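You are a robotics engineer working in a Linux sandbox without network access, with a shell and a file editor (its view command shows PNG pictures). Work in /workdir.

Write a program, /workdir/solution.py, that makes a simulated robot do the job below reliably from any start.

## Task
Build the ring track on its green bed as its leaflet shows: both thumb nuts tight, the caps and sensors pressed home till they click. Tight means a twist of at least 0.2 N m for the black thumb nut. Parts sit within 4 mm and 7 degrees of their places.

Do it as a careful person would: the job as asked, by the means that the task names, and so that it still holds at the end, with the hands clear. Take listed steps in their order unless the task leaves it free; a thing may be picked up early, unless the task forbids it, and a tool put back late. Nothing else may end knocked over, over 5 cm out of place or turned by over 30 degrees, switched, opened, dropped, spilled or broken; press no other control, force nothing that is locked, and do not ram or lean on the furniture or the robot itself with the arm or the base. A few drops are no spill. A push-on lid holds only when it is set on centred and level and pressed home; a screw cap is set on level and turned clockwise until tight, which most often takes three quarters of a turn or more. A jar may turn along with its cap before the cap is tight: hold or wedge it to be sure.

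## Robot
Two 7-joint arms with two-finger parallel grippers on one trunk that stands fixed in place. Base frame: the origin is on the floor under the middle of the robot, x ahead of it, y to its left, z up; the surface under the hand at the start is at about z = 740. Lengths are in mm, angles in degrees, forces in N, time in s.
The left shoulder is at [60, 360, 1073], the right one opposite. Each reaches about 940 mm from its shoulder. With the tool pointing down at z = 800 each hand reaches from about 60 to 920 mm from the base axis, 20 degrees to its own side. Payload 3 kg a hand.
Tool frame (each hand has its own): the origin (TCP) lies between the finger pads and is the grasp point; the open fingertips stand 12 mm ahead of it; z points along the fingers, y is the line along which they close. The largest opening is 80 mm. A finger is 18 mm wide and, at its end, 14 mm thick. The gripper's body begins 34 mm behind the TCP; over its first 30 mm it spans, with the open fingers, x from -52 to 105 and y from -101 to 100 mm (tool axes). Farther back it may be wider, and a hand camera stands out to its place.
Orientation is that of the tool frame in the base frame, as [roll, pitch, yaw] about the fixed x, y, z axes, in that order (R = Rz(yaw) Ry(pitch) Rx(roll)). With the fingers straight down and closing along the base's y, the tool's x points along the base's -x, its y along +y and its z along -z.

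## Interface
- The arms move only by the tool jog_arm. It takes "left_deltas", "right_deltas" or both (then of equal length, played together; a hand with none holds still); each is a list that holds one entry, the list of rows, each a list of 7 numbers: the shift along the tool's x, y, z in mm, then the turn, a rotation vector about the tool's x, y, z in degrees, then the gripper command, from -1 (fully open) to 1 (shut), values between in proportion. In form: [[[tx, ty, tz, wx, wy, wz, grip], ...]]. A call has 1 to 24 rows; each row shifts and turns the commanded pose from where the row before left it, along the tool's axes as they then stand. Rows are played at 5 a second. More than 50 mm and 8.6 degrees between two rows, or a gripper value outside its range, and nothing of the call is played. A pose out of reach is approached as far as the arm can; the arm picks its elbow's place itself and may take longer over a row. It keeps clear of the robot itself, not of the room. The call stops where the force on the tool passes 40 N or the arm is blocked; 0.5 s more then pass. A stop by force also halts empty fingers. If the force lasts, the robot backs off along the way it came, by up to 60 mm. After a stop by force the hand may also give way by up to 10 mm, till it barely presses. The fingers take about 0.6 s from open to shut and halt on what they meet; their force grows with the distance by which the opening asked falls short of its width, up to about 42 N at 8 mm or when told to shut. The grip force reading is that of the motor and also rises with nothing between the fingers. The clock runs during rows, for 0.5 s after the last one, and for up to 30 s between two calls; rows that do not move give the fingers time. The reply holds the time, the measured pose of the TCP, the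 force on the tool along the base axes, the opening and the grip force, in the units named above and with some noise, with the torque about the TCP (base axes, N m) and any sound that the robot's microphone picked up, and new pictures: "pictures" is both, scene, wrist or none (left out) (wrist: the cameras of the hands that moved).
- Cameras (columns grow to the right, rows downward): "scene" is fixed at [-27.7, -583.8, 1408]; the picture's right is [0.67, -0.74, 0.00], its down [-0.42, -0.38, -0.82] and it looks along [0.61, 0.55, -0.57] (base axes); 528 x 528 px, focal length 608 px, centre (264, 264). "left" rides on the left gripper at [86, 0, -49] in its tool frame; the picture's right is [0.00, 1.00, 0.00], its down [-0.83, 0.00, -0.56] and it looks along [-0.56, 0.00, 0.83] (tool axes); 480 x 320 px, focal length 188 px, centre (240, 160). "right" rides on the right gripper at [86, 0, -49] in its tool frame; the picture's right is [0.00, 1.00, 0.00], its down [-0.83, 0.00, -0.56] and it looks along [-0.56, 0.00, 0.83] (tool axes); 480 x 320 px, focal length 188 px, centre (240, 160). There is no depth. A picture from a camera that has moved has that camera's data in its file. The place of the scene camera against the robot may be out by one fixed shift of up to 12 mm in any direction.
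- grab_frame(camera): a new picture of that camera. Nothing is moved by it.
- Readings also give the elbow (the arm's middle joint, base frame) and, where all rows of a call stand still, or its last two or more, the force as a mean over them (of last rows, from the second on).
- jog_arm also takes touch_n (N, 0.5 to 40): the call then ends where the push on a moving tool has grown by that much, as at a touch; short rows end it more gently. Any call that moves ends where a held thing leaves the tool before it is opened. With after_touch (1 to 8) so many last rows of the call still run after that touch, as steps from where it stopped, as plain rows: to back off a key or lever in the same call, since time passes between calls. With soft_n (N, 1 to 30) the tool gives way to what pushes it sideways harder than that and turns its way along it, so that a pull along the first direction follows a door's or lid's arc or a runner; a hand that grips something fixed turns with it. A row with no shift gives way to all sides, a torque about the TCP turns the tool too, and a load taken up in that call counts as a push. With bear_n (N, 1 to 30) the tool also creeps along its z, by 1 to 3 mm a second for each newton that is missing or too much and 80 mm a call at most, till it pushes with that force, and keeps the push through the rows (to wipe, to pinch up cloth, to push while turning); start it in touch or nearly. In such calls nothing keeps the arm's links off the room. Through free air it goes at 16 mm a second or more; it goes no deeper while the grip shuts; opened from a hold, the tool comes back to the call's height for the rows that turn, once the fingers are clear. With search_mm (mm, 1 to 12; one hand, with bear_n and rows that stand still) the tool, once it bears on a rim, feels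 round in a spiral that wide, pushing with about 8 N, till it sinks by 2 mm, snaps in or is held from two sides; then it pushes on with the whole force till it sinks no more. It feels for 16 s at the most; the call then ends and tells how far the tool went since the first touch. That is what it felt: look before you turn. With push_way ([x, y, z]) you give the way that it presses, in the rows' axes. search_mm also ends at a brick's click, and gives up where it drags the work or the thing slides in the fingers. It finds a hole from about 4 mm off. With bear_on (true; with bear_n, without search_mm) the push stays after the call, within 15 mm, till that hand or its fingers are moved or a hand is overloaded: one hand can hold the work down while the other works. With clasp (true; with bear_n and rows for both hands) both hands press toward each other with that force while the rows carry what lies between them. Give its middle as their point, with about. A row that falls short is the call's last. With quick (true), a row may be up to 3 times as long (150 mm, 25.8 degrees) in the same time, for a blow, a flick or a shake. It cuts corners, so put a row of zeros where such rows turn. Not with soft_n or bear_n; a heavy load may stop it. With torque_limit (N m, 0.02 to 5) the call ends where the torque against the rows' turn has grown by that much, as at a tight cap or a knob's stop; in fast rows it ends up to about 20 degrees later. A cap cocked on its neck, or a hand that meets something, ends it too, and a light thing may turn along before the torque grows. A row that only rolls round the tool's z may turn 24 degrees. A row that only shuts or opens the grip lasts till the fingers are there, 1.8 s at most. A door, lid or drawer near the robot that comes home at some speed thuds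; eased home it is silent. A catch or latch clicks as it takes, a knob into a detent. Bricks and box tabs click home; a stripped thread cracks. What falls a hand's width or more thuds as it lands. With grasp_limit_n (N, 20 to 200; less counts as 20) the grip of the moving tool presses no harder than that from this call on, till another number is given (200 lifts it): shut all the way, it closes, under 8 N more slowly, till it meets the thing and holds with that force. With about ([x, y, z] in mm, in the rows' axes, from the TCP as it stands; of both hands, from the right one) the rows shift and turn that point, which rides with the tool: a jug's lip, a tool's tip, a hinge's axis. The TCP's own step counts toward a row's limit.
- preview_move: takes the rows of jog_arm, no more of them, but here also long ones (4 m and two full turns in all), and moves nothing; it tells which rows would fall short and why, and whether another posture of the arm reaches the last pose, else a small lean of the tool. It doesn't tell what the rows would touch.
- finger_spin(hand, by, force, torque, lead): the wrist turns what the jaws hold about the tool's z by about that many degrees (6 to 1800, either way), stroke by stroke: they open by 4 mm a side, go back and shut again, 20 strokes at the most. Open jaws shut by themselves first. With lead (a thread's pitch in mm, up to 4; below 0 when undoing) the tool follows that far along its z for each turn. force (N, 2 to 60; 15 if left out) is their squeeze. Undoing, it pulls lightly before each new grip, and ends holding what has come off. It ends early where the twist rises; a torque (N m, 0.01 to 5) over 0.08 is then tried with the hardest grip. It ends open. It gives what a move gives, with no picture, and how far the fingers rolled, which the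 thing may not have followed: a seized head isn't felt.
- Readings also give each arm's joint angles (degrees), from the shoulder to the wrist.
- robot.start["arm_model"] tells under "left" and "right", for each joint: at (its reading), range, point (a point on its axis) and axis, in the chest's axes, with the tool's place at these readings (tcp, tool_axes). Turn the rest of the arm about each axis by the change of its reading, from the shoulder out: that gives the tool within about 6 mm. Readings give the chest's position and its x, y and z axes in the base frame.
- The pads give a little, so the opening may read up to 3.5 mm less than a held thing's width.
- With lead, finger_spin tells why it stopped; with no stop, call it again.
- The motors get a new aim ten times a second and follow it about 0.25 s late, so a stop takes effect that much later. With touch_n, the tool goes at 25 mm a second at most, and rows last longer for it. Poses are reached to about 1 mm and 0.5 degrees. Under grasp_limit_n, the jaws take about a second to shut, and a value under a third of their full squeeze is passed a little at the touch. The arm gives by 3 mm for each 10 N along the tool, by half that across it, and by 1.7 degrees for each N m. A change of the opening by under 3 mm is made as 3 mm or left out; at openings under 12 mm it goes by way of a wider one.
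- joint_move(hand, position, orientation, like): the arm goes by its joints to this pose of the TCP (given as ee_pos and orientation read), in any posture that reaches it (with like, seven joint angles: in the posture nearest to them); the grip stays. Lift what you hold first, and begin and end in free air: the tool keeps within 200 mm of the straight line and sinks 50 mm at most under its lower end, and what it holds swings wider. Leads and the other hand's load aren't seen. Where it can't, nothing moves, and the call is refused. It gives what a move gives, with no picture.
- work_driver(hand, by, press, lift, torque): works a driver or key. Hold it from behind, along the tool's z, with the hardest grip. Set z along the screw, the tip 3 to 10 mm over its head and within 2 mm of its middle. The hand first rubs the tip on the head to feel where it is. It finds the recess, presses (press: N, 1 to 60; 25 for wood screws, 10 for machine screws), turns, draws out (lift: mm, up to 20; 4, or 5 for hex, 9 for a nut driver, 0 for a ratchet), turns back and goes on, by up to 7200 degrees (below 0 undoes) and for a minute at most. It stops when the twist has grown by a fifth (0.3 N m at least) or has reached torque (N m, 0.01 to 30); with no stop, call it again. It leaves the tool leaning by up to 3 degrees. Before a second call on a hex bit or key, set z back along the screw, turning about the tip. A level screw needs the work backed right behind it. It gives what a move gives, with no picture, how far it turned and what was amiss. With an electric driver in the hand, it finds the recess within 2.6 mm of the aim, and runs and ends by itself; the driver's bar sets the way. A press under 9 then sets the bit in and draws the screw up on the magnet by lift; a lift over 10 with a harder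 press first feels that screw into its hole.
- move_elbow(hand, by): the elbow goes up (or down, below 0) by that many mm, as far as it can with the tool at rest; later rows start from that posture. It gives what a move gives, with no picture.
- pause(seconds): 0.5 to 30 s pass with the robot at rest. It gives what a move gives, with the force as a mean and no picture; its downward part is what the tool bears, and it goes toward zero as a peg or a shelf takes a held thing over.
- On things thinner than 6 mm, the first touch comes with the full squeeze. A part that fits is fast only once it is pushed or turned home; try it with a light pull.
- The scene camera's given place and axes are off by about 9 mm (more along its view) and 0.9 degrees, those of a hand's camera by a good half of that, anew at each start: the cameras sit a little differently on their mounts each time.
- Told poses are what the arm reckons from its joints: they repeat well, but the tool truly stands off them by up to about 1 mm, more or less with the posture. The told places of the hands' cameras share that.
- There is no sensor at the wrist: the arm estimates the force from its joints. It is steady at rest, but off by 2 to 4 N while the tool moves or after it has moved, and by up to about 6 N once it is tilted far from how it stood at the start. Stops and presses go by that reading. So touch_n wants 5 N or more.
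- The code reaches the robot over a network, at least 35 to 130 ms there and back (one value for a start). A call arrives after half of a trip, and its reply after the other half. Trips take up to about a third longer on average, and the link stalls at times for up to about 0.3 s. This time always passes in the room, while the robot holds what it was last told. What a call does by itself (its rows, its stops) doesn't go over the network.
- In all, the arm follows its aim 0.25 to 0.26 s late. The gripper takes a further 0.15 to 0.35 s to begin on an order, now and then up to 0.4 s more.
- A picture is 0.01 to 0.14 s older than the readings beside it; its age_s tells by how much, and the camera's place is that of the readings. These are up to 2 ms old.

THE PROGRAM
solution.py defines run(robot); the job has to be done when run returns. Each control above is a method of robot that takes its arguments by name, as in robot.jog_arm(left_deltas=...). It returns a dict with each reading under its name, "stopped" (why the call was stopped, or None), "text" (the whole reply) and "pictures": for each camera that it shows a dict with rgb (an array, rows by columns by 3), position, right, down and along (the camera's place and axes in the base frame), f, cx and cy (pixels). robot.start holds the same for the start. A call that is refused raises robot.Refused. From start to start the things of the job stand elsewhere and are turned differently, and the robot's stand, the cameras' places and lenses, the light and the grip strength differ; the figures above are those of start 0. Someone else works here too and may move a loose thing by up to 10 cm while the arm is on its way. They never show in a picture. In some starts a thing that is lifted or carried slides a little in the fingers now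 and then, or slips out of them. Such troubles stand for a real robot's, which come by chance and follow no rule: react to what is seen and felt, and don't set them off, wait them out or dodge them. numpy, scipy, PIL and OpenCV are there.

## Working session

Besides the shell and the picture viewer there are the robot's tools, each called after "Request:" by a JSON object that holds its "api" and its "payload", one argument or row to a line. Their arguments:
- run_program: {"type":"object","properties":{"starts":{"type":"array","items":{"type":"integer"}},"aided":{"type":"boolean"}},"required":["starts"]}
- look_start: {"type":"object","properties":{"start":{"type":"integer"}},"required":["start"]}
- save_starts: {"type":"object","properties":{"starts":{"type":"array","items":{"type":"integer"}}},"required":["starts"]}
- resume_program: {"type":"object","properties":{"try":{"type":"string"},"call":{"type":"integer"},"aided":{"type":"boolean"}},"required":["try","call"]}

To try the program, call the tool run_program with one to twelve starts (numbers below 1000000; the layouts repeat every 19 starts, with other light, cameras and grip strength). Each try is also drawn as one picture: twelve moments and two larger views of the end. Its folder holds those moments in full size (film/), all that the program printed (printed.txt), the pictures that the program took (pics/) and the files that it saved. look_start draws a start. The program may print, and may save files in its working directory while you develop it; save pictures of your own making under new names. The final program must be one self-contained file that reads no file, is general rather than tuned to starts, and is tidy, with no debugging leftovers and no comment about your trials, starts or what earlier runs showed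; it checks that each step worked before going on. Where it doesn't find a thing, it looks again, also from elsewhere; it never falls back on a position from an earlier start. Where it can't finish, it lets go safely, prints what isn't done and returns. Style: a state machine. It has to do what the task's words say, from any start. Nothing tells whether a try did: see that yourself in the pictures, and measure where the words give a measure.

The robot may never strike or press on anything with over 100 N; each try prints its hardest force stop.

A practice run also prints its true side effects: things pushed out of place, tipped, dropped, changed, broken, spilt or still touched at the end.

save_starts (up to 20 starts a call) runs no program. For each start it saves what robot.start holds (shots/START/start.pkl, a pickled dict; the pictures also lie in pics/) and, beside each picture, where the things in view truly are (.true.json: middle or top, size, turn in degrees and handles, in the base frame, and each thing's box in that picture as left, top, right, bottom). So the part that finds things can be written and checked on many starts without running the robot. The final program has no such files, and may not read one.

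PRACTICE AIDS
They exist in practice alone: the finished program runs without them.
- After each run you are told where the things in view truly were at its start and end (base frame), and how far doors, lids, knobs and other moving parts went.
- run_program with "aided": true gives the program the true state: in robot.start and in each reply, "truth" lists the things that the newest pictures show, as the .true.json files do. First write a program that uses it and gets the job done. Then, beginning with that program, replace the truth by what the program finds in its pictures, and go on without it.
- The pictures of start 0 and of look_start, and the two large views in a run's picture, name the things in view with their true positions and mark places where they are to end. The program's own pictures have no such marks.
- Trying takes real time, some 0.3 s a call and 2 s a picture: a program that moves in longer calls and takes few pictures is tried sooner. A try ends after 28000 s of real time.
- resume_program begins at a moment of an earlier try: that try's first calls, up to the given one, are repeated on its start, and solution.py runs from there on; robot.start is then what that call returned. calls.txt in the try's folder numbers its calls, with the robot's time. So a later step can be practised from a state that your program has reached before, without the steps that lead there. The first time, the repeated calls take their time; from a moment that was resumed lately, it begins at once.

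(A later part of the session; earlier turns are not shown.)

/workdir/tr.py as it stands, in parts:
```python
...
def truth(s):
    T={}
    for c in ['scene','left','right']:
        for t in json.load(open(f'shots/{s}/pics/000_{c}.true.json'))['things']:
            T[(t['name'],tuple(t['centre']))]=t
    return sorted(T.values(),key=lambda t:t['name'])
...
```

```bash
cd /workdir && cat src/b_models.py src/c_vision.py
```

```text
# ----------------------------------------------------------------------------------------------
# The kit, as its leaflet shows it. The bed's frame lies on the table under its middle: x along
# the bed to the right, y toward the leaflet.
# ----------------------------------------------------------------------------------------------

TABLE_Z = 740.0
SLANT = 12.0
SLANT_UP = turn(y=SLANT)[:3, 2]


def socket(x, base, length):
    """A slanted socket for a leaf spring that stands on a face (or hangs from it: length < 0)."""
    mouth = carry(shift(x, 0, base) @ turn(y=SLANT), block(14, 40.6, length - 1, length).high)
    foot = mouth - np.outer((mouth[:, 2] - base) / SLANT_UP[2], SLANT_UP)
    return Solid(foot, mouth, "dark") if length > 0 else Solid(mouth, foot, "dark")


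BED = Shape([block(222.8, 62.8, 0, 18, "green", 4), block(14, 14, 18, 74.7, "dark"),
             rod(8, 18, 46, "steel", -94), rod(8, 18, 46, "steel", 94),
             socket(-60.8, 18, 28.8), socket(45.2, 18, 28.8)]
            + [box(x - 10, x + 10, y - 8.3, y + 8.3, 0, 3.3, "green")
               for x in (-70, 70) for y in (-39.7, 39.7)])
BED_OUTLINE = Shape([solid for solid in BED.solids if solid.paint == "green"], creases=False)
RACK = Shape([block(45, 186, 0, 22, "wood", 2), hole(circle(12, 0, 29), 22),
              hole(circle(12, 0, 72), 22)])
COIL = Shape([block(38, 38, 0, 3, "dark"), block(34, 34, 3, 37, "copper", 4),
              block(38, 38, 37, 40, "dark"), hole(rectangle(-7.5, 7.5, -7.5, 7.5), 40)])
SPRING = Shape([block(3, 30, 0, 68, "yellow")])
WEIGHT = Shape([rod(29.2, 0, 18, "brass"), hole(circle(9), 18),
                hole(circle(9), 0).moved(turn(x=180))])
CAP = Shape([rod(18, 0, 13, "dark"), hole(circle(8), 0).moved(turn(x=180))])
CARRIER = Shape([block(139.4, 41.4, 18.3, 27.3, "red"), socket(-53, 18.3, -17.3),
                 socket(53, 18.3, -17.3), box(-17.6, 3.6, -12.5, 12.5, 4.5, 18.3, "dark"),
                 rod(8, 27.3, 54.5, "steel", -36, 10), rod(8, 27.3, 54.5, "steel", 36, 10)])


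def through(outline, height):
    """The two mouths of a hole through a plate."""
    mirrored = (np.array(outline) * [1, -1])[::-1]
    return [hole(outline, height), hole(mirrored, 0).moved(turn(x=180))]


CHUTE = Shape([block(220, 44, 0, 9.6, "grey"), rod(6, 9.6, 20, "steel", 97.5, -12),
               rod(6, 9.6, 20, "steel", 97.5, 12)]
              + through(circle(8.2, -38, 10), 9.6) + through(circle(8.2, 34, 10), 9.6))
RAIL = Shape([block(184.4, 40, 0, 9, "blue", 3)]
             + through(circle(8.2, -28.5, 10), 9) + through(circle(8.2, 43.5, 10), 9)
             + through(circle(11.6, -78.5, -8), 9) + through(circle(11.6, 78.5, -8), 9)
             + through(rectangle(-59.5, 59.5, -12.7, -9), 9))
NUT = Shape([rod(15, 0, 8, "dark"), rod(25.4, 8, 17.5, "dark")] + through(circle(8), 17.5))
STOP = Shape([block(22, 42, 0, 13.8, "white", 2)]
             + through(circle(6, 0, -12), 13.8) + through(circle(6, 0, 12), 13.8))
SENSOR = Shape([rod(11.8, 0, 8, "steel"), rod(15.6, 8, 28, "orange"), rod(7.4, 28, 33, "dark")])


# ----------------------------------------------------------------------------------------------
# Pictures
# ----------------------------------------------------------------------------------------------

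# Each paint's brightness, red and blue against the table's (logarithms): lowest and highest.
PAINTS = {
    "green": ((-1.6, 0.0), (-0.9, -0.2), (-0.25, 0.15)),
}


def finger_solids(width):
    tip = box(-9.5, 9.5, 0, 14, -10, 12)
    shank = Solid(box(-11, 11, 8, 28, -42, 0).low, box(-10, 10, 3, 15, -42, -5).high, None)
    return [solid.moved(turn(z=side) @ shift(y=width / 2))
            for side in (0, 180) for solid in (tip, shank)]


def tones(rgb):
    logs = np.log(rgb + 6.0)
    return np.stack([np.log(rgb.mean(-1) + 6.0), logs[..., 0] - logs[..., 1],
                     logs[..., 2] - logs[..., 1]], -1)


def blur(image, sigma):
    return cv2.GaussianBlur(np.asarray(image, np.float32), (0, 0), sigma)


def read(image, pixels, interpolation=cv2.INTER_LINEAR):
    """The image's values at a two-dimensional array of pixels."""
    pixels = pixels.astype(np.float32)
    return cv2.remap(image, pixels[..., 0], pixels[..., 1], interpolation,
                     borderMode=cv2.BORDER_REPLICATE)


@dataclass
class Camera:
    """A hand camera: its pose on the tool, and the tone that the table has in it."""
    mount: np.ndarray
    table_tone: np.ndarray = None


class View:
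    """A hand camera's picture with the pose that it was taken from."""

    def __init__(self, picture, camera, tool, width):
        self.rgb, self.camera, self.tool, self.width = picture["rgb"], camera, tool, width
        self.focal = picture["f"]
        self.centre = np.array([picture["cx"], picture["cy"]]) - 0.5
        self.size = np.array(self.rgb.shape[1::-1])
        self.soft = blur(self.rgb, 0.6)
        self._tones, self._open, self._paints = None, None, {}

    @property
    def pose(self):
        return self.tool @ self.camera.mount

    def pixels(self, points):
        """Where points that are given in the camera's frame show."""
        return points[..., :2] / np.maximum(points[..., 2:], 1.0) * self.focal + self.centre

    def project(self, points):
        return self.pixels(carry(inv(self.pose), points))

    def ground(self, pixels, height):
        """Where the rays through these pixels meet a level."""
        flat = (np.asarray(pixels, float) - self.centre) / self.focal
        pose = self.pose
        rays = flat @ pose[:3, :2].T + pose[:3, 2]
        return pose[:3, 3] + rays * (height - pose[2, 3]) / np.minimum(rays[..., 2:], -1e-3)

    def outline(self, solid, pose):
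        """The outline in the picture of a solid with that pose in the camera's frame."""
        corners = carry(pose, solid.corners)
        ahead, behind = corners[corners[:, 2] > 8], corners[corners[:, 2] <= 8]
        if len(ahead) and len(behind):
            a, b = ahead[:, None], behind[None]
            cuts = a + (b - a) * (a[..., 2:] - 8) / (a[..., 2:] - b[..., 2:])
            ahead = np.vstack([ahead, cuts.reshape(-1, 3)])
        if not len(ahead):
            return np.full((3, 2), -10.0)
        return cv2.convexHull(self.pixels(ahead).astype(np.float32))[:, 0]

    def cover(self, bodies, grow=0):
        """The mask of what these (solid, pose) pairs cover."""
        mask = np.zeros(self.rgb.shape[:2], np.uint8)
        to_camera = inv(self.pose)
        for solid, pose in bodies:
            outline = self.outline(solid, to_camera @ pose)
            cv2.fillConvexPoly(mask, np.round(outline * 16).astype(np.int32), 1, shift=4)
        return cv2.dilate(mask, np.ones((2 * grow + 1,) * 2, np.uint8)) > 0

    @property
    def open(self):
        """The mask of what the hand itself doesn't hide."""
        if self._open is None:
            own = finger_solids(self.width) + [box(-22, 22, -101, 101, -100, -36)]
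            self._open = ~self.cover([(solid, self.tool) for solid in own], 3)
            self._open[[0, -1]] = self._open[:, [0, -1]] = False
        return self._open

    @property
    def tones(self):
        """Each pixel's tone against that of the table around it."""
        if self._tones is None:
            tone = tones(self.soft) - self.camera.table_tone
            small = cv2.resize(tone, None, fx=0.25, fy=0.25, interpolation=cv2.INTER_AREA)
            around = np.zeros_like(small)
            for spread, sigma in (((0.5, 0.04, 0.04), 16), ((0.25, 0.025, 0.025), 7)):
                weight = np.exp(-0.5 * (((small - around) / spread) ** 2).sum(-1))
                weight *= self.open[2::4, 2::4]
                around = ((blur(small * weight[..., None], sigma) + 0.01 * around)
                          / (blur(weight, sigma)[..., None] + 0.01))
            self._tones = (tone - cv2.resize(around, tuple(self.size))).astype(np.float32)
        return self._tones

    def paint(self, name):
        """How much each pixel looks like that paint, from 0 to 1."""
        if name not in self._paints:
            low, high = np.array(PAINTS[name], np.float32).T
            margin = np.minimum(self.tones - low, high - self.tones) / (high - low)
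            self._paints[name] = np.clip(0.5 + 5 * margin.min(-1), 0, 1)
        return self._paints[name]

    def edge_points(self, shape, pose, screens=()):
        """The shape's visible edge points: indices, pixels, normals and weights.

        The pose is in the camera's frame; screens are (solid, pose) pairs that may hide it."""
        shown = shape.seen_from(inv(pose)[:3, 3])
        pixels = self.pixels(carry(pose, shape.points[shown]))
        shown = shown[((pixels > 4) & (pixels < self.size - 5)).all(1)]
        shown = shown[carry(pose, shape.points[shown])[:, 2] > 15]
        for solid, place in [(s, self.tool) for s in finger_solids(self.width)] + list(screens):
            to_solid = inv(place) @ self.pose
            points = carry(to_solid @ pose, shape.points[shown])
            shown = shown[~solid.hides(to_solid[:3, 3], points, 1.0 if place is self.tool else -0.5)]
        pixels = self.pixels(carry(pose, shape.points[shown]))
        along = self.pixels(carry(pose, shape.points[shown] + shape.steps[shown])) - pixels
        weights = np.minimum(norm(along, axis=1) / 3, 1)
        return shown, pixels, unit(along)[:, ::-1] * [-1, 1], weights

    def find_edges(self, pixels, normals, reach):
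        """How far along each normal the likeliest edge lies, and how distinct it is."""
        if not len(pixels):
            return np.zeros(0), np.zeros(0)
        steps = np.arange(-reach - 1, reach + 1.01, 0.5)
        line = pixels[:, None] + steps[:, None] * normals[:, None]
        along = (normals[:, ::-1] * [1.2, -1.2])[:, None]
        profile = sum(read(self.soft, line + k * along, cv2.INTER_CUBIC) for k in (-1, 0, 1)) / 3
        slope = norm(profile[:, 2:] - profile[:, :-2], axis=2)
        steps, before, here, after = steps[2:-2], slope[:, :-2], slope[:, 1:-1], slope[:, 2:]
        score = np.minimum(here, 25) * np.exp(-(steps / reach) ** 2)
        score *= (here >= before) & (here > after)
        best = np.arange(len(pixels)), score.argmax(1)
        before, here, after = before[best], here[best], after[best]
        strength = np.clip((here - 2.5) / 8, 0, 1) * (score[best] > 0)
        peak = 0.25 * (before - after) / np.minimum(before - 2 * here + after, -1e-6)
        return np.where(strength > 0, steps[best[1]] + peak, 0), strength


def fit_edges(shots, place, spread, reaches=(4, 3, 2, 2, 1.5), screens=(), start=None):
    """Lay shapes on the edges in pictures.

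    shots are (view, shape) pairs; place(x) gives each shape's pose in its camera's frame; spread
    tells how far from zero each x may be expected. Returns x and the share of edges found."""
    spread = np.array(spread, float)
    x = np.zeros(len(spread)) if start is None else start
    for reach in reaches:
        matches, weights, total = [], [], 1e-6
        for (view, shape), pose in zip(shots, place(x)):
            shown, pixels, normals, weight = view.edge_points(shape, pose, screens)
            offsets, strength = view.find_edges(pixels, normals, reach)
            matches.append((view, shape.points[shown], pixels + offsets[:, None] * normals, normals))
            weights.append(weight * strength)
            total += weight.sum()
        weights = np.concatenate(weights)

        def misses(values):
            return np.concatenate([((view.pixels(carry(pose, points)) - found) * normals).sum(1)
                                   for (view, points, found, normals), pose
                                   in zip(matches, place(values))])

        miss = misses(x)
        slopes = np.array([(misses(x + d) - miss) / 1e-3 for d in np.eye(len(x)) * 1e-3]).T
        step = np.zeros(len(x))
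        for scale in (reach / 2, reach / 3, reach / 4, reach / 4):
            weight = weights / (1 + ((miss + slopes @ step) / scale) ** 2) ** 2
            step = -np.linalg.solve(slopes.T @ (slopes * weight[:, None]) + np.diag(spread ** -2),
                                    slopes.T @ (weight * miss) + x / spread ** 2)
        x = x + step
    return x, (weights * (np.abs(miss + slopes @ step) < 0.8)).sum() / total


class Grid:
    """A level map of the table, on which what several pictures show is laid together."""

    def __init__(self, frame, low, high, cell):
        self.frame, self.low, self.cell = frame, np.array(low, float), cell
        self.x, self.y = np.meshgrid(*(np.arange(a, b, cell) for a, b in zip(low, high)))

    def points(self, height):
        return carry(self.frame, np.stack([self.x, self.y, np.full(self.x.shape, height)], -1))

    def place(self, column, row, yaw=0.0):
        return self.frame @ shift(*(self.low + self.cell * np.array([column, row]))) @ turn(z=yaw)

    def gather(self, views, images, height, masks=None):
        """The images' mean on the level at that height, near and steep views counting most."""
        points = self.points(height)
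        total, weights = np.zeros(self.x.shape), np.zeros(self.x.shape)
        for view, image, mask in zip(views, images, masks or [view.open for view in views]):
            pixels = view.project(points)
            sight = view.pose[:3, 3] - points
            weight = read(mask.astype(np.float32), pixels)
            weight = weight * (200 * sight[..., 2] / (sight ** 2).sum(-1)) ** 2
            total += weight * read(image, pixels)
            weights += weight
        return (total / (weights + 0.01)).astype(np.float32)

    def best_rectangle(self, shares, length, width, yaws):
        """The pose of the rectangle that stands out most on a map, and by how much."""
        half = math.ceil((math.hypot(length, width) / 2 + 12) / self.cell)
        cells = np.stack(np.meshgrid(*[np.arange(-half, half + 1) * self.cell] * 2), -1)
        best = (-1.0, None)
        for yaw in yaws:
            beyond = (np.abs(cells @ turn(z=yaw)[:2, :2]) - [length / 2, width / 2]).max(-1)
            inside, rim = beyond < 0, (beyond > 2) & (beyond < 12)
            kernel = (inside / inside.sum() - rim / rim.sum()).astype(np.float32)
            scores = cv2.filter2D(shares, -1, kernel, borderType=cv2.BORDER_CONSTANT)
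            _, score, _, (column, row) = cv2.minMaxLoc(scores)
            best = max(best, (score, self.place(column, row, yaw)), key=lambda pair: pair[0])
        return best


def learn_table_tone(views, frame, low, high):
    """Take the table's tone in a camera from what its pictures show of that patch."""
    points = Grid(frame, low, high, 6).points(0)
    seen = []
    for view in views:
        pixels = view.project(points)
        seen.append(read(tones(view.soft), pixels)[read(view.open.astype(np.float32), pixels) > 0.9])
    views[0].camera.table_tone = np.median(np.vstack(seen), 0)


def find_bed(views):
    """The bed's rough pose, or None."""
    grid = Grid(shift(z=TABLE_Z), (250, -500), (1050, 500), 4)
    green = grid.gather(views, [view.paint("green") for view in views], 15)
    score, pose = grid.best_rectangle(green, 226, 68, range(-130, -49, 4))
    return pose if score > 0.3 else None


def calibrate(views, bed):
    """Find how the camera sits on the tool from its pictures of the bare bed.

    Returns the camera's mount, the bed's pose and the share of edges found."""
    mount = views[0].camera.mount
    spread = np.array([5, 5, 5, 0.5, 0.5, 0.5, 15, 15, 1, 4.0])

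    def bed_at(x):
        return bed @ shift(*x[6:9]) @ turn(z=x[9])

    def place(x):
        return [inv(view.tool @ mount @ nudge(x[:6])) @ bed_at(x) for view in views]

    outlines = []
    for view in views:
        outline = copy.copy(view)
        outline.soft = np.dstack([blur(view.paint("green") * 120, 1.5)] * 3)
        outlines.append((outline, BED_OUTLINE))
    x, _ = fit_edges(outlines, place, spread, (24, 20, 16, 12, 9, 6))
    x, share = fit_edges([(view, BED) for view in views], place, spread,
                         (5, 4, 3, 3, 2, 2, 1.5), start=x)
    return mount @ nudge(x[:6]), bed_at(x), share
```

```bash
cd /workdir && cat dev/base.py dev/off.py dev/t_cal.py solution.py tr.py show.py
```

```text
import math, pickle, os, time, json
import numpy as np, cv2
from scipy.spatial.transform import Rotation as Rot

def rz(a):
    a=math.radians(a); c,s=math.cos(a),math.sin(a)
    return np.array([[c,-s,0],[s,c,0],[0,0,1.]])
def ry(a): return Rot.from_euler('y',a,degrees=True).as_matrix()
def rx(a): return Rot.from_euler('x',a,degrees=True).as_matrix()
DOWN=np.diag([-1.,1,-1])
def down(yaw=0,lean=0): return rz(yaw)@DOWN@ry(lean)

class Arm:
    def __init__(s,robot,side):
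        s.robot=robot; s.side=side; s.r=robot.start
        s.grip=-1 if s.r[side+'_finger_force']<5 and s.r[side+'_grip_width']>78 else (1 if s.r[side+'_finger_force']>5 else 1-s.r[side+'_grip_width']/40)
    @property
    def p(s): return np.array(s.r[s.side+'_ee_pos'])
    @property
    def R(s): return Rot.from_euler('xyz',s.r[s.side+'_orientation'],degrees=True).as_matrix()
    def info(s,tag=''):
        r=s.r; k=s.side
        print(tag,'t',r['t'],'p',r[k+'_ee_pos'],'o',r[k+'_orientation'],'F',r[k+'_ft_force'],'M',r[k+'_moment'],'w',r[k+'_grip_width'],'ff',r[k+'_finger_force'],'stop',r['stopped'],[l for l in r['text'].split('\n') if not l.startswith(('left_','right_','chest','t:','left joints','right joints'))])
    def jog(s,rows,**kw):
        kw.setdefault('pictures','none')
        s.r=s.robot.jog_arm(**{s.side+'_deltas':[[[float(v) for v in r] for r in rows]]},**kw)
        return s.r
    def rows(s,p,R=None,step=45,turn=8):
        p0,R0=s.p,s.R
        if R is None: R=R0
        rv=Rot.from_matrix(R0.T@R).as_rotvec(degrees=True)
        n=max(1,math.ceil(np.linalg.norm(p-p0)/step),math.ceil(np.linalg.norm(rv)/turn))
        rows=[];Rc=R0
        for i in range(n):
            rows.append([*(Rc.T@(p-p0)/n),*(rv/n),s.grip]); Rc=Rc@Rot.from_rotvec(rv/n,degrees=True).as_matrix()
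        return rows
    def go(s,p,R=None,step=45,turn=8,**kw):
        rows=s.rows(np.array(p,float),R,step,turn)
        for i in range(0,len(rows),24):
            s.jog(rows[i:i+24],**kw)
            if s.r['stopped']: break
        return s.r
    def width(s,w,**kw):
        s.grip=float(np.clip(1-w/40,-1,1))
        return s.jog([[0,0,0,0,0,0,s.grip]],**kw)
    def snap(s,name,cam=None):
        cam=cam or s.side
        r=s.robot.grab_frame(camera=cam)
        p=dict(r['pictures'][cam]); p['tp']=s.p; p['tR']=s.R; p['w']=s.r[s.side+'_grip_width']; p['truth']=r.get('truth'); p['side']=cam
        pickle.dump(p,open(name+'.pkl','wb'))
        return r
CAM=np.array([86,0,-49.]); ALONG=np.array([-0.5616,0,0.8274])
def view(A,target,dist,yaw,lean,name):
    R=down(yaw,lean); c=np.array(target,float)-dist*(R@ALONG)
    A.go(c-R@CAM,R); A.jog([[0,0,0,0,0,0,A.grip]]); A.info(name); A.snap(name)
import os; os.environ['OMP_NUM_THREADS']='1'; os.environ['OPENBLAS_NUM_THREADS']='1'
import glob,pickle,sys,time,json
for f in sorted(glob.glob('/workdir/src/[a-y]_*.py')): exec(compile(open(f).read(),f,'exec'))
sys.path.insert(0,'/workdir'); os.chdir('/workdir')
from tr import truth
np.set_printoptions(suppress=True,linewidth=170,precision=2)
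MOUNT=np.eye(4); MOUNT[:3,:3]=Rotation.from_euler('xyz',[-34.2,0,90],degrees=True).as_matrix(); MOUNT[:3,3]=[86,0,-49]
def loadview(f,cam):
    p=pickle.load(open(f,'rb')); T=np.eye(4); T[:3,:3]=p['tR']; T[:3,3]=p['tp']; v=View(p,cam,T,p['w']); v.name=f.split('/')[-1][:-4]; v.truth=p.get('truth'); return v
def true_bed(s):
    sp=max([t for t in truth(s%19) if t['name']=='leaf spring'],key=lambda t:t['centre'][0]); return shift(sp['centre'][0]+22,sp['centre'][1]+180,740)@turn(z=-90)
def draw(v,items,sc=3,crop=True,gamma=.75,pad=8,label=None):
    im=(255*(v.rgb[:,:,::-1]/255.)**gamma).astype(np.uint8); im=cv2.resize(im,None,fx=sc,fy=sc,interpolation=cv2.INTER_CUBIC); U=[np.zeros((0,2))]
    for shape,T in items:
        i,u,n,w=v.edge_points(shape,inv(v.pose)@T); U.append(u)
        for q in (u+.5)*sc-.5: cv2.circle(im,tuple((q*16).astype(int)),8,(255,0,255),-1,cv2.LINE_AA,4)
    U=np.vstack(U)
    if crop and len(U):
        a=(np.maximum(U.min(0)-pad,0)*sc).astype(int); b=((U.max(0)+pad)*sc).astype(int); im=im[a[1]:b[1],a[0]:b[0]]
    im=np.ascontiguousarray(im[::-1,::-1]); cv2.putText(im,v.name if label is None else label,(3,12),0,.45,(0,0,255),1)
    return im
def sheet(name,ims,W=1700):
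    rows=[];cur=[]
    for im in ims:
        if cur and sum(c.shape[1] for c in cur)+im.shape[1]>W: rows.append(cur);cur=[]
        cur.append(im[:,:W])
    rows.append(cur); out=[]
    W=max(sum(c.shape[1] for c in r) for r in rows)
    for r in rows:
        h=max(c.shape[0] for c in r); r=np.hstack([cv2.copyMakeBorder(c,0,h-c.shape[0],0,0,0) for c in r]); out.append(cv2.copyMakeBorder(r,0,0,0,W-r.shape[1],0))
    cv2.imwrite(f'/workdir/v/{name}.png',np.vstack(out))
exec(open('/workdir/dev/off.py').read())
out={}
for s in range(95,105):
    R=f'runs/006_start{s}/'; cams={k:Camera(MOUNT) for k in 'lr'}; t0=time.time()
    V=[loadview(R+f'i{k}.pkl',cams[k]) for k in 'lr']
    for v in V: learn_table_tone([v],shift(z=740),(450,-250),(750,250))
    bed=find_bed(V); B=true_bed(s); print(s,'rough',(inv(B)@bed)[:2,3],turn_of(inv(B)@bed)[2])
    for k in 'lr':
        V=[loadview(f,cams[k]) for f in sorted(glob.glob(R+f'k{k}?.pkl'))]; t=cams[k].table_tone
        learn_table_tone(V,bed,(-200,-150),(200,130))
        m,b,q=calibrate(V,bed); d=inv(MOUNT)@m
        print('  ',k,d[:3,3],turn_of(d),'bed',(inv(B)@b)[:3,3],turn_of(inv(B)@b)[2].round(2),round(q,2),t,cams[k].table_tone,round(time.time()-t0,1))
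        out[s,k]=(m,b,cams[k].table_tone)
pickle.dump(out,open('dev/cal006.pkl','wb'))
import math, pickle, os, time, json
import numpy as np, cv2
from scipy.spatial.transform import Rotation as Rot

def rz(a):
    a=math.radians(a); c,s=math.cos(a),math.sin(a)
    return np.array([[c,-s,0],[s,c,0],[0,0,1.]])
def ry(a): return Rot.from_euler('y',a,degrees=True).as_matrix()
def rx(a): return Rot.from_euler('x',a,degrees=True).as_matrix()
DOWN=np.diag([-1.,1,-1])
def down(yaw=0,lean=0): return rz(yaw)@DOWN@ry(lean)

class Arm:
    def __init__(s,robot,side):
        s.robot=robot; s.side=side; s.r=robot.start
        s.grip=-1 if s.r[side+'_finger_force']<5 and s.r[side+'_grip_width']>78 else (1 if s.r[side+'_finger_force']>5 else 1-s.r[side+'_grip_width']/40)
    @property
    def p(s): return np.array(s.r[s.side+'_ee_pos'])
    @property
    def R(s): return Rot.from_euler('xyz',s.r[s.side+'_orientation'],degrees=True).as_matrix()
    def info(s,tag=''):
        r=s.r; k=s.side
        print(tag,'t',r['t'],'p',r[k+'_ee_pos'],'o',r[k+'_orientation'],'F',r[k+'_ft_force'],'M',r[k+'_moment'],'w',r[k+'_grip_width'],'ff',r[k+'_finger_force'],'stop',r['stopped'],[l for l in r['text'].split('\n') if not l.startswith(('left_','right_','chest','t:','left joints','right joints'))])
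    def jog(s,rows,**kw):
        kw.setdefault('pictures','none')
        s.r=s.robot.jog_arm(**{s.side+'_deltas':[[[float(v) for v in r] for r in rows]]},**kw)
        return s.r
    def rows(s,p,R=None,step=45,turn=8):
        p0,R0=s.p,s.R
        if R is None: R=R0
        rv=Rot.from_matrix(R0.T@R).as_rotvec(degrees=True)
        n=max(1,math.ceil(np.linalg.norm(p-p0)/step),math.ceil(np.linalg.norm(rv)/turn))
        rows=[];Rc=R0
        for i in range(n):
            rows.append([*(Rc.T@(p-p0)/n),*(rv/n),s.grip]); Rc=Rc@Rot.from_rotvec(rv/n,degrees=True).as_matrix()
        return rows
    def go(s,p,R=None,step=45,turn=8,**kw):
        rows=s.rows(np.array(p,float),R,step,turn)
        for i in range(0,len(rows),24):
            s.jog(rows[i:i+24],**kw)
            if s.r['stopped']: break
        return s.r
    def width(s,w,**kw):
        s.grip=float(np.clip(1-w/40,-1,1))
        return s.jog([[0,0,0,0,0,0,s.grip]],**kw)
    def snap(s,name,cam=None):
        cam=cam or s.side
        r=s.robot.grab_frame(camera=cam)
        p=dict(r['pictures'][cam]); p['tp']=s.p; p['tR']=s.R; p['w']=s.r[s.side+'_grip_width']; p['truth']=r.get('truth'); p['side']=cam
        pickle.dump(p,open(name+'.pkl','wb'))
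        return r
CAM=np.array([86,0,-49.]); ALONG=np.array([-0.5616,0,0.8274])
def view(A,target,dist,yaw,lean,name):
    R=down(yaw,lean); c=np.array(target,float)-dist*(R@ALONG)
    A.go(c-R@CAM,R); A.jog([[0,0,0,0,0,0,A.grip]]); A.info(name); A.snap(name)

def run(robot):
    L=Arm(robot,'left'); R=Arm(robot,'right')
    def sn(A,n):
        A.jog([[0,0,0,0,0,0,A.grip]]); A.snap(n); print(n,A.r[A.side+'_joint angles'],A.r['stopped'])
    L.go([300,200,1080],down()); sn(L,'il'); R.go([300,-200,1080],down()); r=R.snap('ir')
    sp=max([t for t in r['truth'] if t['name']=='leaf spring'],key=lambda t:t['centre'][0]); b=np.array([sp['centre'][0]+22,sp['centre'][1]+180,740.])
    W=lambda u,v,z:b+[v,-u,z]
    R.go([300,-450,1030])
    for A,sg,us in((L,-1,(-70,-220)),(R,1,(80,230,380))):
        A.go(W(0,-20,200),down())
        for k,(u,v,z,yaw,lean) in enumerate([(0,-20,200,0,0),(0,-55,125,0,-22),(-20*sg,0,130,-60*sg,0),(0,10,140,0,20),(0,0,130,80*sg,0)]):
            A.go(W(u,v,z),down(yaw,lean)); sn(A,f'k{A.side[0]}{k}')
        A.go(W(0,-20,200),down())
        for u,v in [(u,70) for u in us]+[(u,-140) for u in us[::-1]]:
            A.go(W(u,v,180),down()); sn(A,f's{A.side[0]}_{u}_{v}')
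        if A is L: L.go([300,400,1030]); L.info()
    if abs(b[0]-594)<9 and b[1]>130:
        print(robot.preview_move(right_deltas=[[[-100,0,0,0,0,90,-1],[0,700,0,0,0,0,-1]]]))
        print(robot.preview_move(right_deltas=[[[-100,0,0,0,0,-90,-1]]]))
        for tgt in (W(94,0,120),W(0,0,120)):
            print(tgt)
            for k in range(4): R.go(tgt,down(20)); R.info()
            for k in range(2): R.jog([[0,0,0,0,0,0,-1]]); R.info('still')
    print('.'*3000)
import json,glob
def truth(s):
    T={}
    for c in ['scene','left','right']:
        for t in json.load(open(f'shots/{s}/pics/000_{c}.true.json'))['things']:
            T[(t['name'],tuple(t['centre']))]=t
    return sorted(T.values(),key=lambda t:t['name'])
if __name__=='__main__':
    ab={'balance weight':'W','black thumb nut':'N','cover rail':'rail','end stop':'stop','leaf spring':'spr','magnet coil':'coil','ring chute':'chute','ring sensor':'S','roller cap':'rc','track carrier':'car','weight cap':'c'}
    for s in range(19):
        print(s,' '.join(f"{ab.get(t['name'],t['name'])}({t['centre'][0]:.0f},{t['centre'][1]:.0f}"+(f",{t['yaw']:.0f})" if ab.get(t['name']) not in('W','N','c','rc') else ')') for t in truth(s)))
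import sys,pickle,cv2,numpy as np
# usage: show.py out scale cols files...
out=sys.argv[1]; sc=float(sys.argv[2]); cols=int(sys.argv[3])
ims=[]
for f in sys.argv[4:]:
    if f.endswith('.pkl'): im=pickle.load(open(f,'rb'))['rgb'][:,:,::-1]
    else: im=cv2.imread(f)
    if im.shape[0]==320: im=im[::-1,::-1]
    im=cv2.resize(np.ascontiguousarray(im),None,fx=sc,fy=sc,interpolation=cv2.INTER_CUBIC)
    cv2.putText(im,f.split('/')[-1][:-4] if not f.startswith('shots') else f.split('/')[1],(5,18),0,0.6,(0,0,255),2)
    ims.append(im)
h=max(i.shape[0] for i in ims); w=max(i.shape[1] for i in ims)
ims=[cv2.copyMakeBorder(i,0,h-i.shape[0],0,w-i.shape[1],0) for i in ims]
while len(ims)%cols: ims.append(np.zeros_like(ims[0]))
cv2.imwrite('v/'+out+'.png',np.vstack([np.hstack(ims[i:i+cols]) for i in range(0,len(ims),cols)]))
```

```bash
cd /workdir && python show.py a 1.15 3 runs/006_start97/s*.pkl runs/006_start97/k?0.pkl && python tr.py && python -c "
from tr import truth
for t in truth(0): print(t)
"
```

```text
0 W(433,-54) W(570,-248) N(491,-278) N(571,-384) rail(464,234,-72) stop(500,-336,-7) spr(524,-186,-90) spr(572,-190,-90) coil(689,-99,20) chute(643,246,-2) S(703,-363,-128) S(658,39,-63) rc(529,-417) car(707,65,-91) c(648,-326) c(696,-298)
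1 W(391,33) W(486,94) N(466,-19) N(638,14) rail(484,398,-179) stop(585,-160,21) spr(474,-86,-90) spr(522,-90,-90) coil(389,-122,-140) chute(574,332,2) S(592,-269,-109) S(500,195,176) rc(479,-317) car(565,230,170) c(520,-51) c(487,-186)
2 W(468,-103) W(351,-117) N(701,-196) N(429,-182) rail(414,350,-157) stop(573,-127,-47) spr(424,-36,-90) spr(472,-40,-90) coil(591,55,154) chute(370,118,-123) S(301,-168,49) S(375,-216,27) ring track leaflet(756,140,-90) car(588,296,-61) c(552,-210) c(417,-118)
3 W(726,111) W(480,33) N(758,8) N(633,-112) rail(660,464,-3) stop(575,-187,-60) spr(574,-36,-90) spr(622,-40,-90) coil(759,-169,155) chute(680,387,1) S(742,201,-71) S(699,-215,44) rc(579,-267) car(565,293,1) c(537,188) c(516,-28)
4 W(563,67) W(621,-135) N(719,88) N(690,-2) rail(625,459,-5) stop(487,45,141) spr(574,-36,-90) spr(622,-40,-90) coil(835,-129,67) chute(639,372,-5) S(511,135,-56) S(723,144,75) rc(579,-267) car(508,239,-126) c(634,-84) c(485,-88)
5 W(578,-188) W(714,144) N(682,57) N(632,-187) rail(579,455,-177) stop(548,-103,-150) spr(524,-36,-90) spr(572,-40,-90) coil(645,-85,-20) chute(567,329,23) S(717,-9,135) S(714,-61,17) rc(529,-267) car(496,112,-111) c(459,-108) c(736,-178)
6 W(384,-229) W(622,-100) N(761,-225) N(401,33) rail(574,357,0) stop(655,-222,-70) spr(474,-136,-90) spr(522,-140,-90) coil(393,-149,26) chute(545,294,-1) S(459,108,-133) S(424,-69,47) ring track leaflet(790,46,-87) car(435,214,-13) c(643,-23) c(377,104)
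7 W(722,-23) W(592,-323) bending roller(509,-427,-90) N(700,-227) N(479,-195) rail(653,310,-3) stop(504,-318,-38) spr(574,-186,-90) spr(622,-190,-90) coil(562,-6,61) chute(725,244,-179) S(611,-399,92) S(695,-393,79) car(680,159,166) c(503,-151) c(512,-100)
8 W(450,-190) W(322,101) N(568,-77) N(544,-183) rail(490,364,0) stop(367,31,-20) spr(424,-136,-90) spr(472,-140,-90) coil(593,-256,138) chute(512,244,32) S(301,-209,-25) S(602,-330,83) car(594,64,-114) c(307,-52) c(366,-238) wire former(534,-426,-90)
9 W(756,81) W(722,12) bending roller(509,-327,-90) N(625,-290) N(759,-90) rail(619,393,-19) stop(584,-26,42) spr(574,-86,-90) spr(622,-90,-90) coil(508,-77,49) chute(591,277,-10) S(707,-195,13) S(760,182,76) car(490,111,103) c(461,-153) c(703,-129)
10 W(320,98) W(586,27) N(588,-318) N(602,-210) rail(482,367,1) stop(432,-89,77) spr(424,-136,-90) spr(472,-140,-90) coil(402,104,88) chute(510,292,-3) S(343,-101,28) S(369,-280,-79) car(472,212,2) c(616,86) c(434,-281) wire former(534,-426,-90)
11 W(407,95) W(658,79) N(494,8) N(356,-154) rail(569,446,-1) stop(376,7,-126) spr(474,-36,-90) spr(522,-40,-90) coil(678,-108,174) chute(544,383,0) S(549,-239,-127) S(683,-13,102) rc(479,-267) car(429,275,178) c(611,-106) c(431,-141)
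12 W(447,-200) W(691,45) N(724,-103) N(670,-97) rail(648,291,-84) stop(544,-312,52) spr(524,-136,-90) spr(572,-140,-90) coil(429,-130,-126) chute(495,251,-148) S(503,-238,-170) S(455,-280,-178) rc(529,-367) car(482,14,-76) c(737,-199) c(720,-260)
13 W(528,99) W(534,25) bending roller(509,-327,-90) N(591,-162) N(645,-144) rail(610,415,1) stop(714,0,7) spr(574,-86,-90) spr(622,-90,-90) coil(480,-122,-123) chute(616,333,-12) S(736,238,116) S(776,-138,40) car(545,212,151) c(638,-262) c(760,-49)
14 W(617,-11) W(633,-131) bending roller(609,-427,-90) N(775,-353) N(794,-298) rail(727,307,-1) stop(806,-233,9) spr(674,-186,-90) spr(722,-190,-90) coil(601,-317,91) chute(658,241,2) S(885,-98,40) S(840,126,-89) car(617,88,38) c(819,9) c(704,-352)
15 W(681,-290) W(580,-257) N(559,-71) N(740,-116) rail(636,300,4) stop(502,-52,82) spr(574,-186,-90) spr(622,-190,-90) coil(562,8,-167) chute(644,233,0) S(628,-368,10) S(503,-2,146) rc(579,-417) car(667,156,-164) c(518,-200) c(534,-367)
16 W(805,-279) W(420,9) N(553,-279) N(512,67) rail(611,360,4) stop(748,-244,9) spr(524,-136,-90) spr(572,-140,-90) coil(612,-225,172) chute(569,294,0) S(716,-115,62) S(400,-279,-107) rc(529,-367) car(440,160,107) c(492,14) c(764,-195)
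17 W(746,-59) W(754,-179) bending roller(509,-427,-90) N(751,70) N(513,-290) rail(634,311,2) stop(782,-422,-86) spr(574,-186,-90) spr(622,-190,-90) coil(488,-20,-137) chute(665,237,-4) S(606,-327,115) S(629,-288,-117) car(635,152,-15) c(470,-236) c(527,-156)
18 W(434,-19) W(584,-233) N(458,-231) N(522,-351) rail(525,304,5) stop(665,-339,-87) spr(474,-186,-90) spr(522,-190,-90) coil(400,-233,7) chute(453,185,-2) S(574,122,98) S(412,-325,-18) rc(479,-417) car(414,71,168) c(382,-2) c(477,-382)
{'name': 'balance weight', 'centre': [433.0, -54.0, 749.0], 'size': [30.0, 29.0, 18.0], 'yaw': -80.0, 'tilt': 0, 'foot_top_z': [740.0, 758.0], 'box': [450, 33, 480, 57]}
{'name': 'balance weight', 'centre': [570.0, -248.0, 749.0], 'size': [30.0, 29.0, 18.0], 'yaw': -41.0, 'tilt': 0, 'foot_top_z': [740.0, 758.0], 'box': [308, 119, 327, 137]}
{'name': 'black thumb nut', 'centre': [491.0, -278.0, 749.0], 'size': [26.0, 25.0, 18.0], 'yaw': 117.0, 'tilt': 0, 'foot_top_z': [740.0, 758.0], 'box': [303, 76, 320, 94]}
{'name': 'black thumb nut', 'centre': [571.0, -384.0, 749.0], 'size': [26.0, 25.0, 18.0], 'yaw': -147.0, 'tilt': 0, 'foot_top_z': [740.0, 758.0], 'box': [240, 121, 253, 136]}
{'name': 'cover rail', 'centre': [464.0, 234.0, 744.0], 'size': [185.0, 40.0, 9.0], 'yaw': -72.0, 'tilt': 0, 'foot_top_z': [740.0, 749.0]}
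{'name': 'end stop', 'centre': [500.0, -336.0, 747.0], 'size': [22.0, 42.0, 14.0], 'yaw': -7.0, 'tilt': 0, 'foot_top_z': [740.0, 754.0], 'box': [262, 80, 289, 98]}
{'name': 'leaf spring', 'centre': [524.0, -186.0, 780.0], 'size': [3.0, 30.0, 68.0], 'yaw': -90.0, 'tilt': 3, 'foot_top_z': [746.0, 814.0], 'box': [357, 97, 386, 127]}
{'name': 'leaf spring', 'centre': [572.0, -190.0, 780.0], 'size': [3.0, 30.0, 68.0], 'yaw': -90.0, 'tilt': 3, 'foot_top_z': [746.0, 814.0], 'box': [348, 124, 369, 153]}
{'name': 'magnet coil', 'centre': [689.0, -99.0, 760.0], 'size': [38.0, 38.0, 40.0], 'yaw': 20.0, 'tilt': 0, 'foot_top_z': [740.0, 780.0], 'box': [360, 166, 389, 194]}
{'name': 'ring chute', 'centre': [643.0, 246.0, 750.0], 'size': [220.0, 44.0, 21.0], 'yaw': -2.0, 'tilt': 0, 'foot_top_z': [740.0, 761.0]}
{'name': 'ring sensor', 'centre': [703.0, -363.0, 748.0], 'size': [16.0, 16.0, 33.0], 'yaw': -128.0, 'tilt': 90, 'foot_top_z': [740.0, 756.0], 'box': [248, 175, 261, 185]}
{'name': 'ring sensor', 'centre': [658.0, 39.0, 748.0], 'size': [16.0, 16.0, 33.0], 'yaw': -63.0, 'tilt': 90, 'foot_top_z': [740.0, 756.0], 'box': [429, 161, 450, 171]}
{'name': 'roller cap', 'centre': [529.0, -417.0, 746.0], 'size': [16.0, 16.0, 13.0], 'yaw': -90.0, 'tilt': 0, 'foot_top_z': [740.0, 753.0], 'box': [224, 100, 233, 111]}
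{'name': 'track carrier', 'centre': [707.0, 65.0, 768.0], 'size': [140.0, 42.0, 55.0], 'yaw': -91.0, 'tilt': 0, 'foot_top_z': [740.0, 795.0], 'box': [406, 173, 480, 202]}
{'name': 'weight cap', 'centre': [648.0, -326.0, 746.0], 'size': [18.0, 18.0, 13.0], 'yaw': 102.0, 'tilt': 0, 'foot_top_z': [740.0, 753.0], 'box': [268, 156, 277, 165]}
{'name': 'weight cap', 'centre': [696.0, -298.0, 746.0], 'size': [18.0, 18.0, 13.0], 'yaw': -16.0, 'tilt': 0, 'foot_top_z': [740.0, 753.0], 'box': [278, 173, 287, 182]}
```

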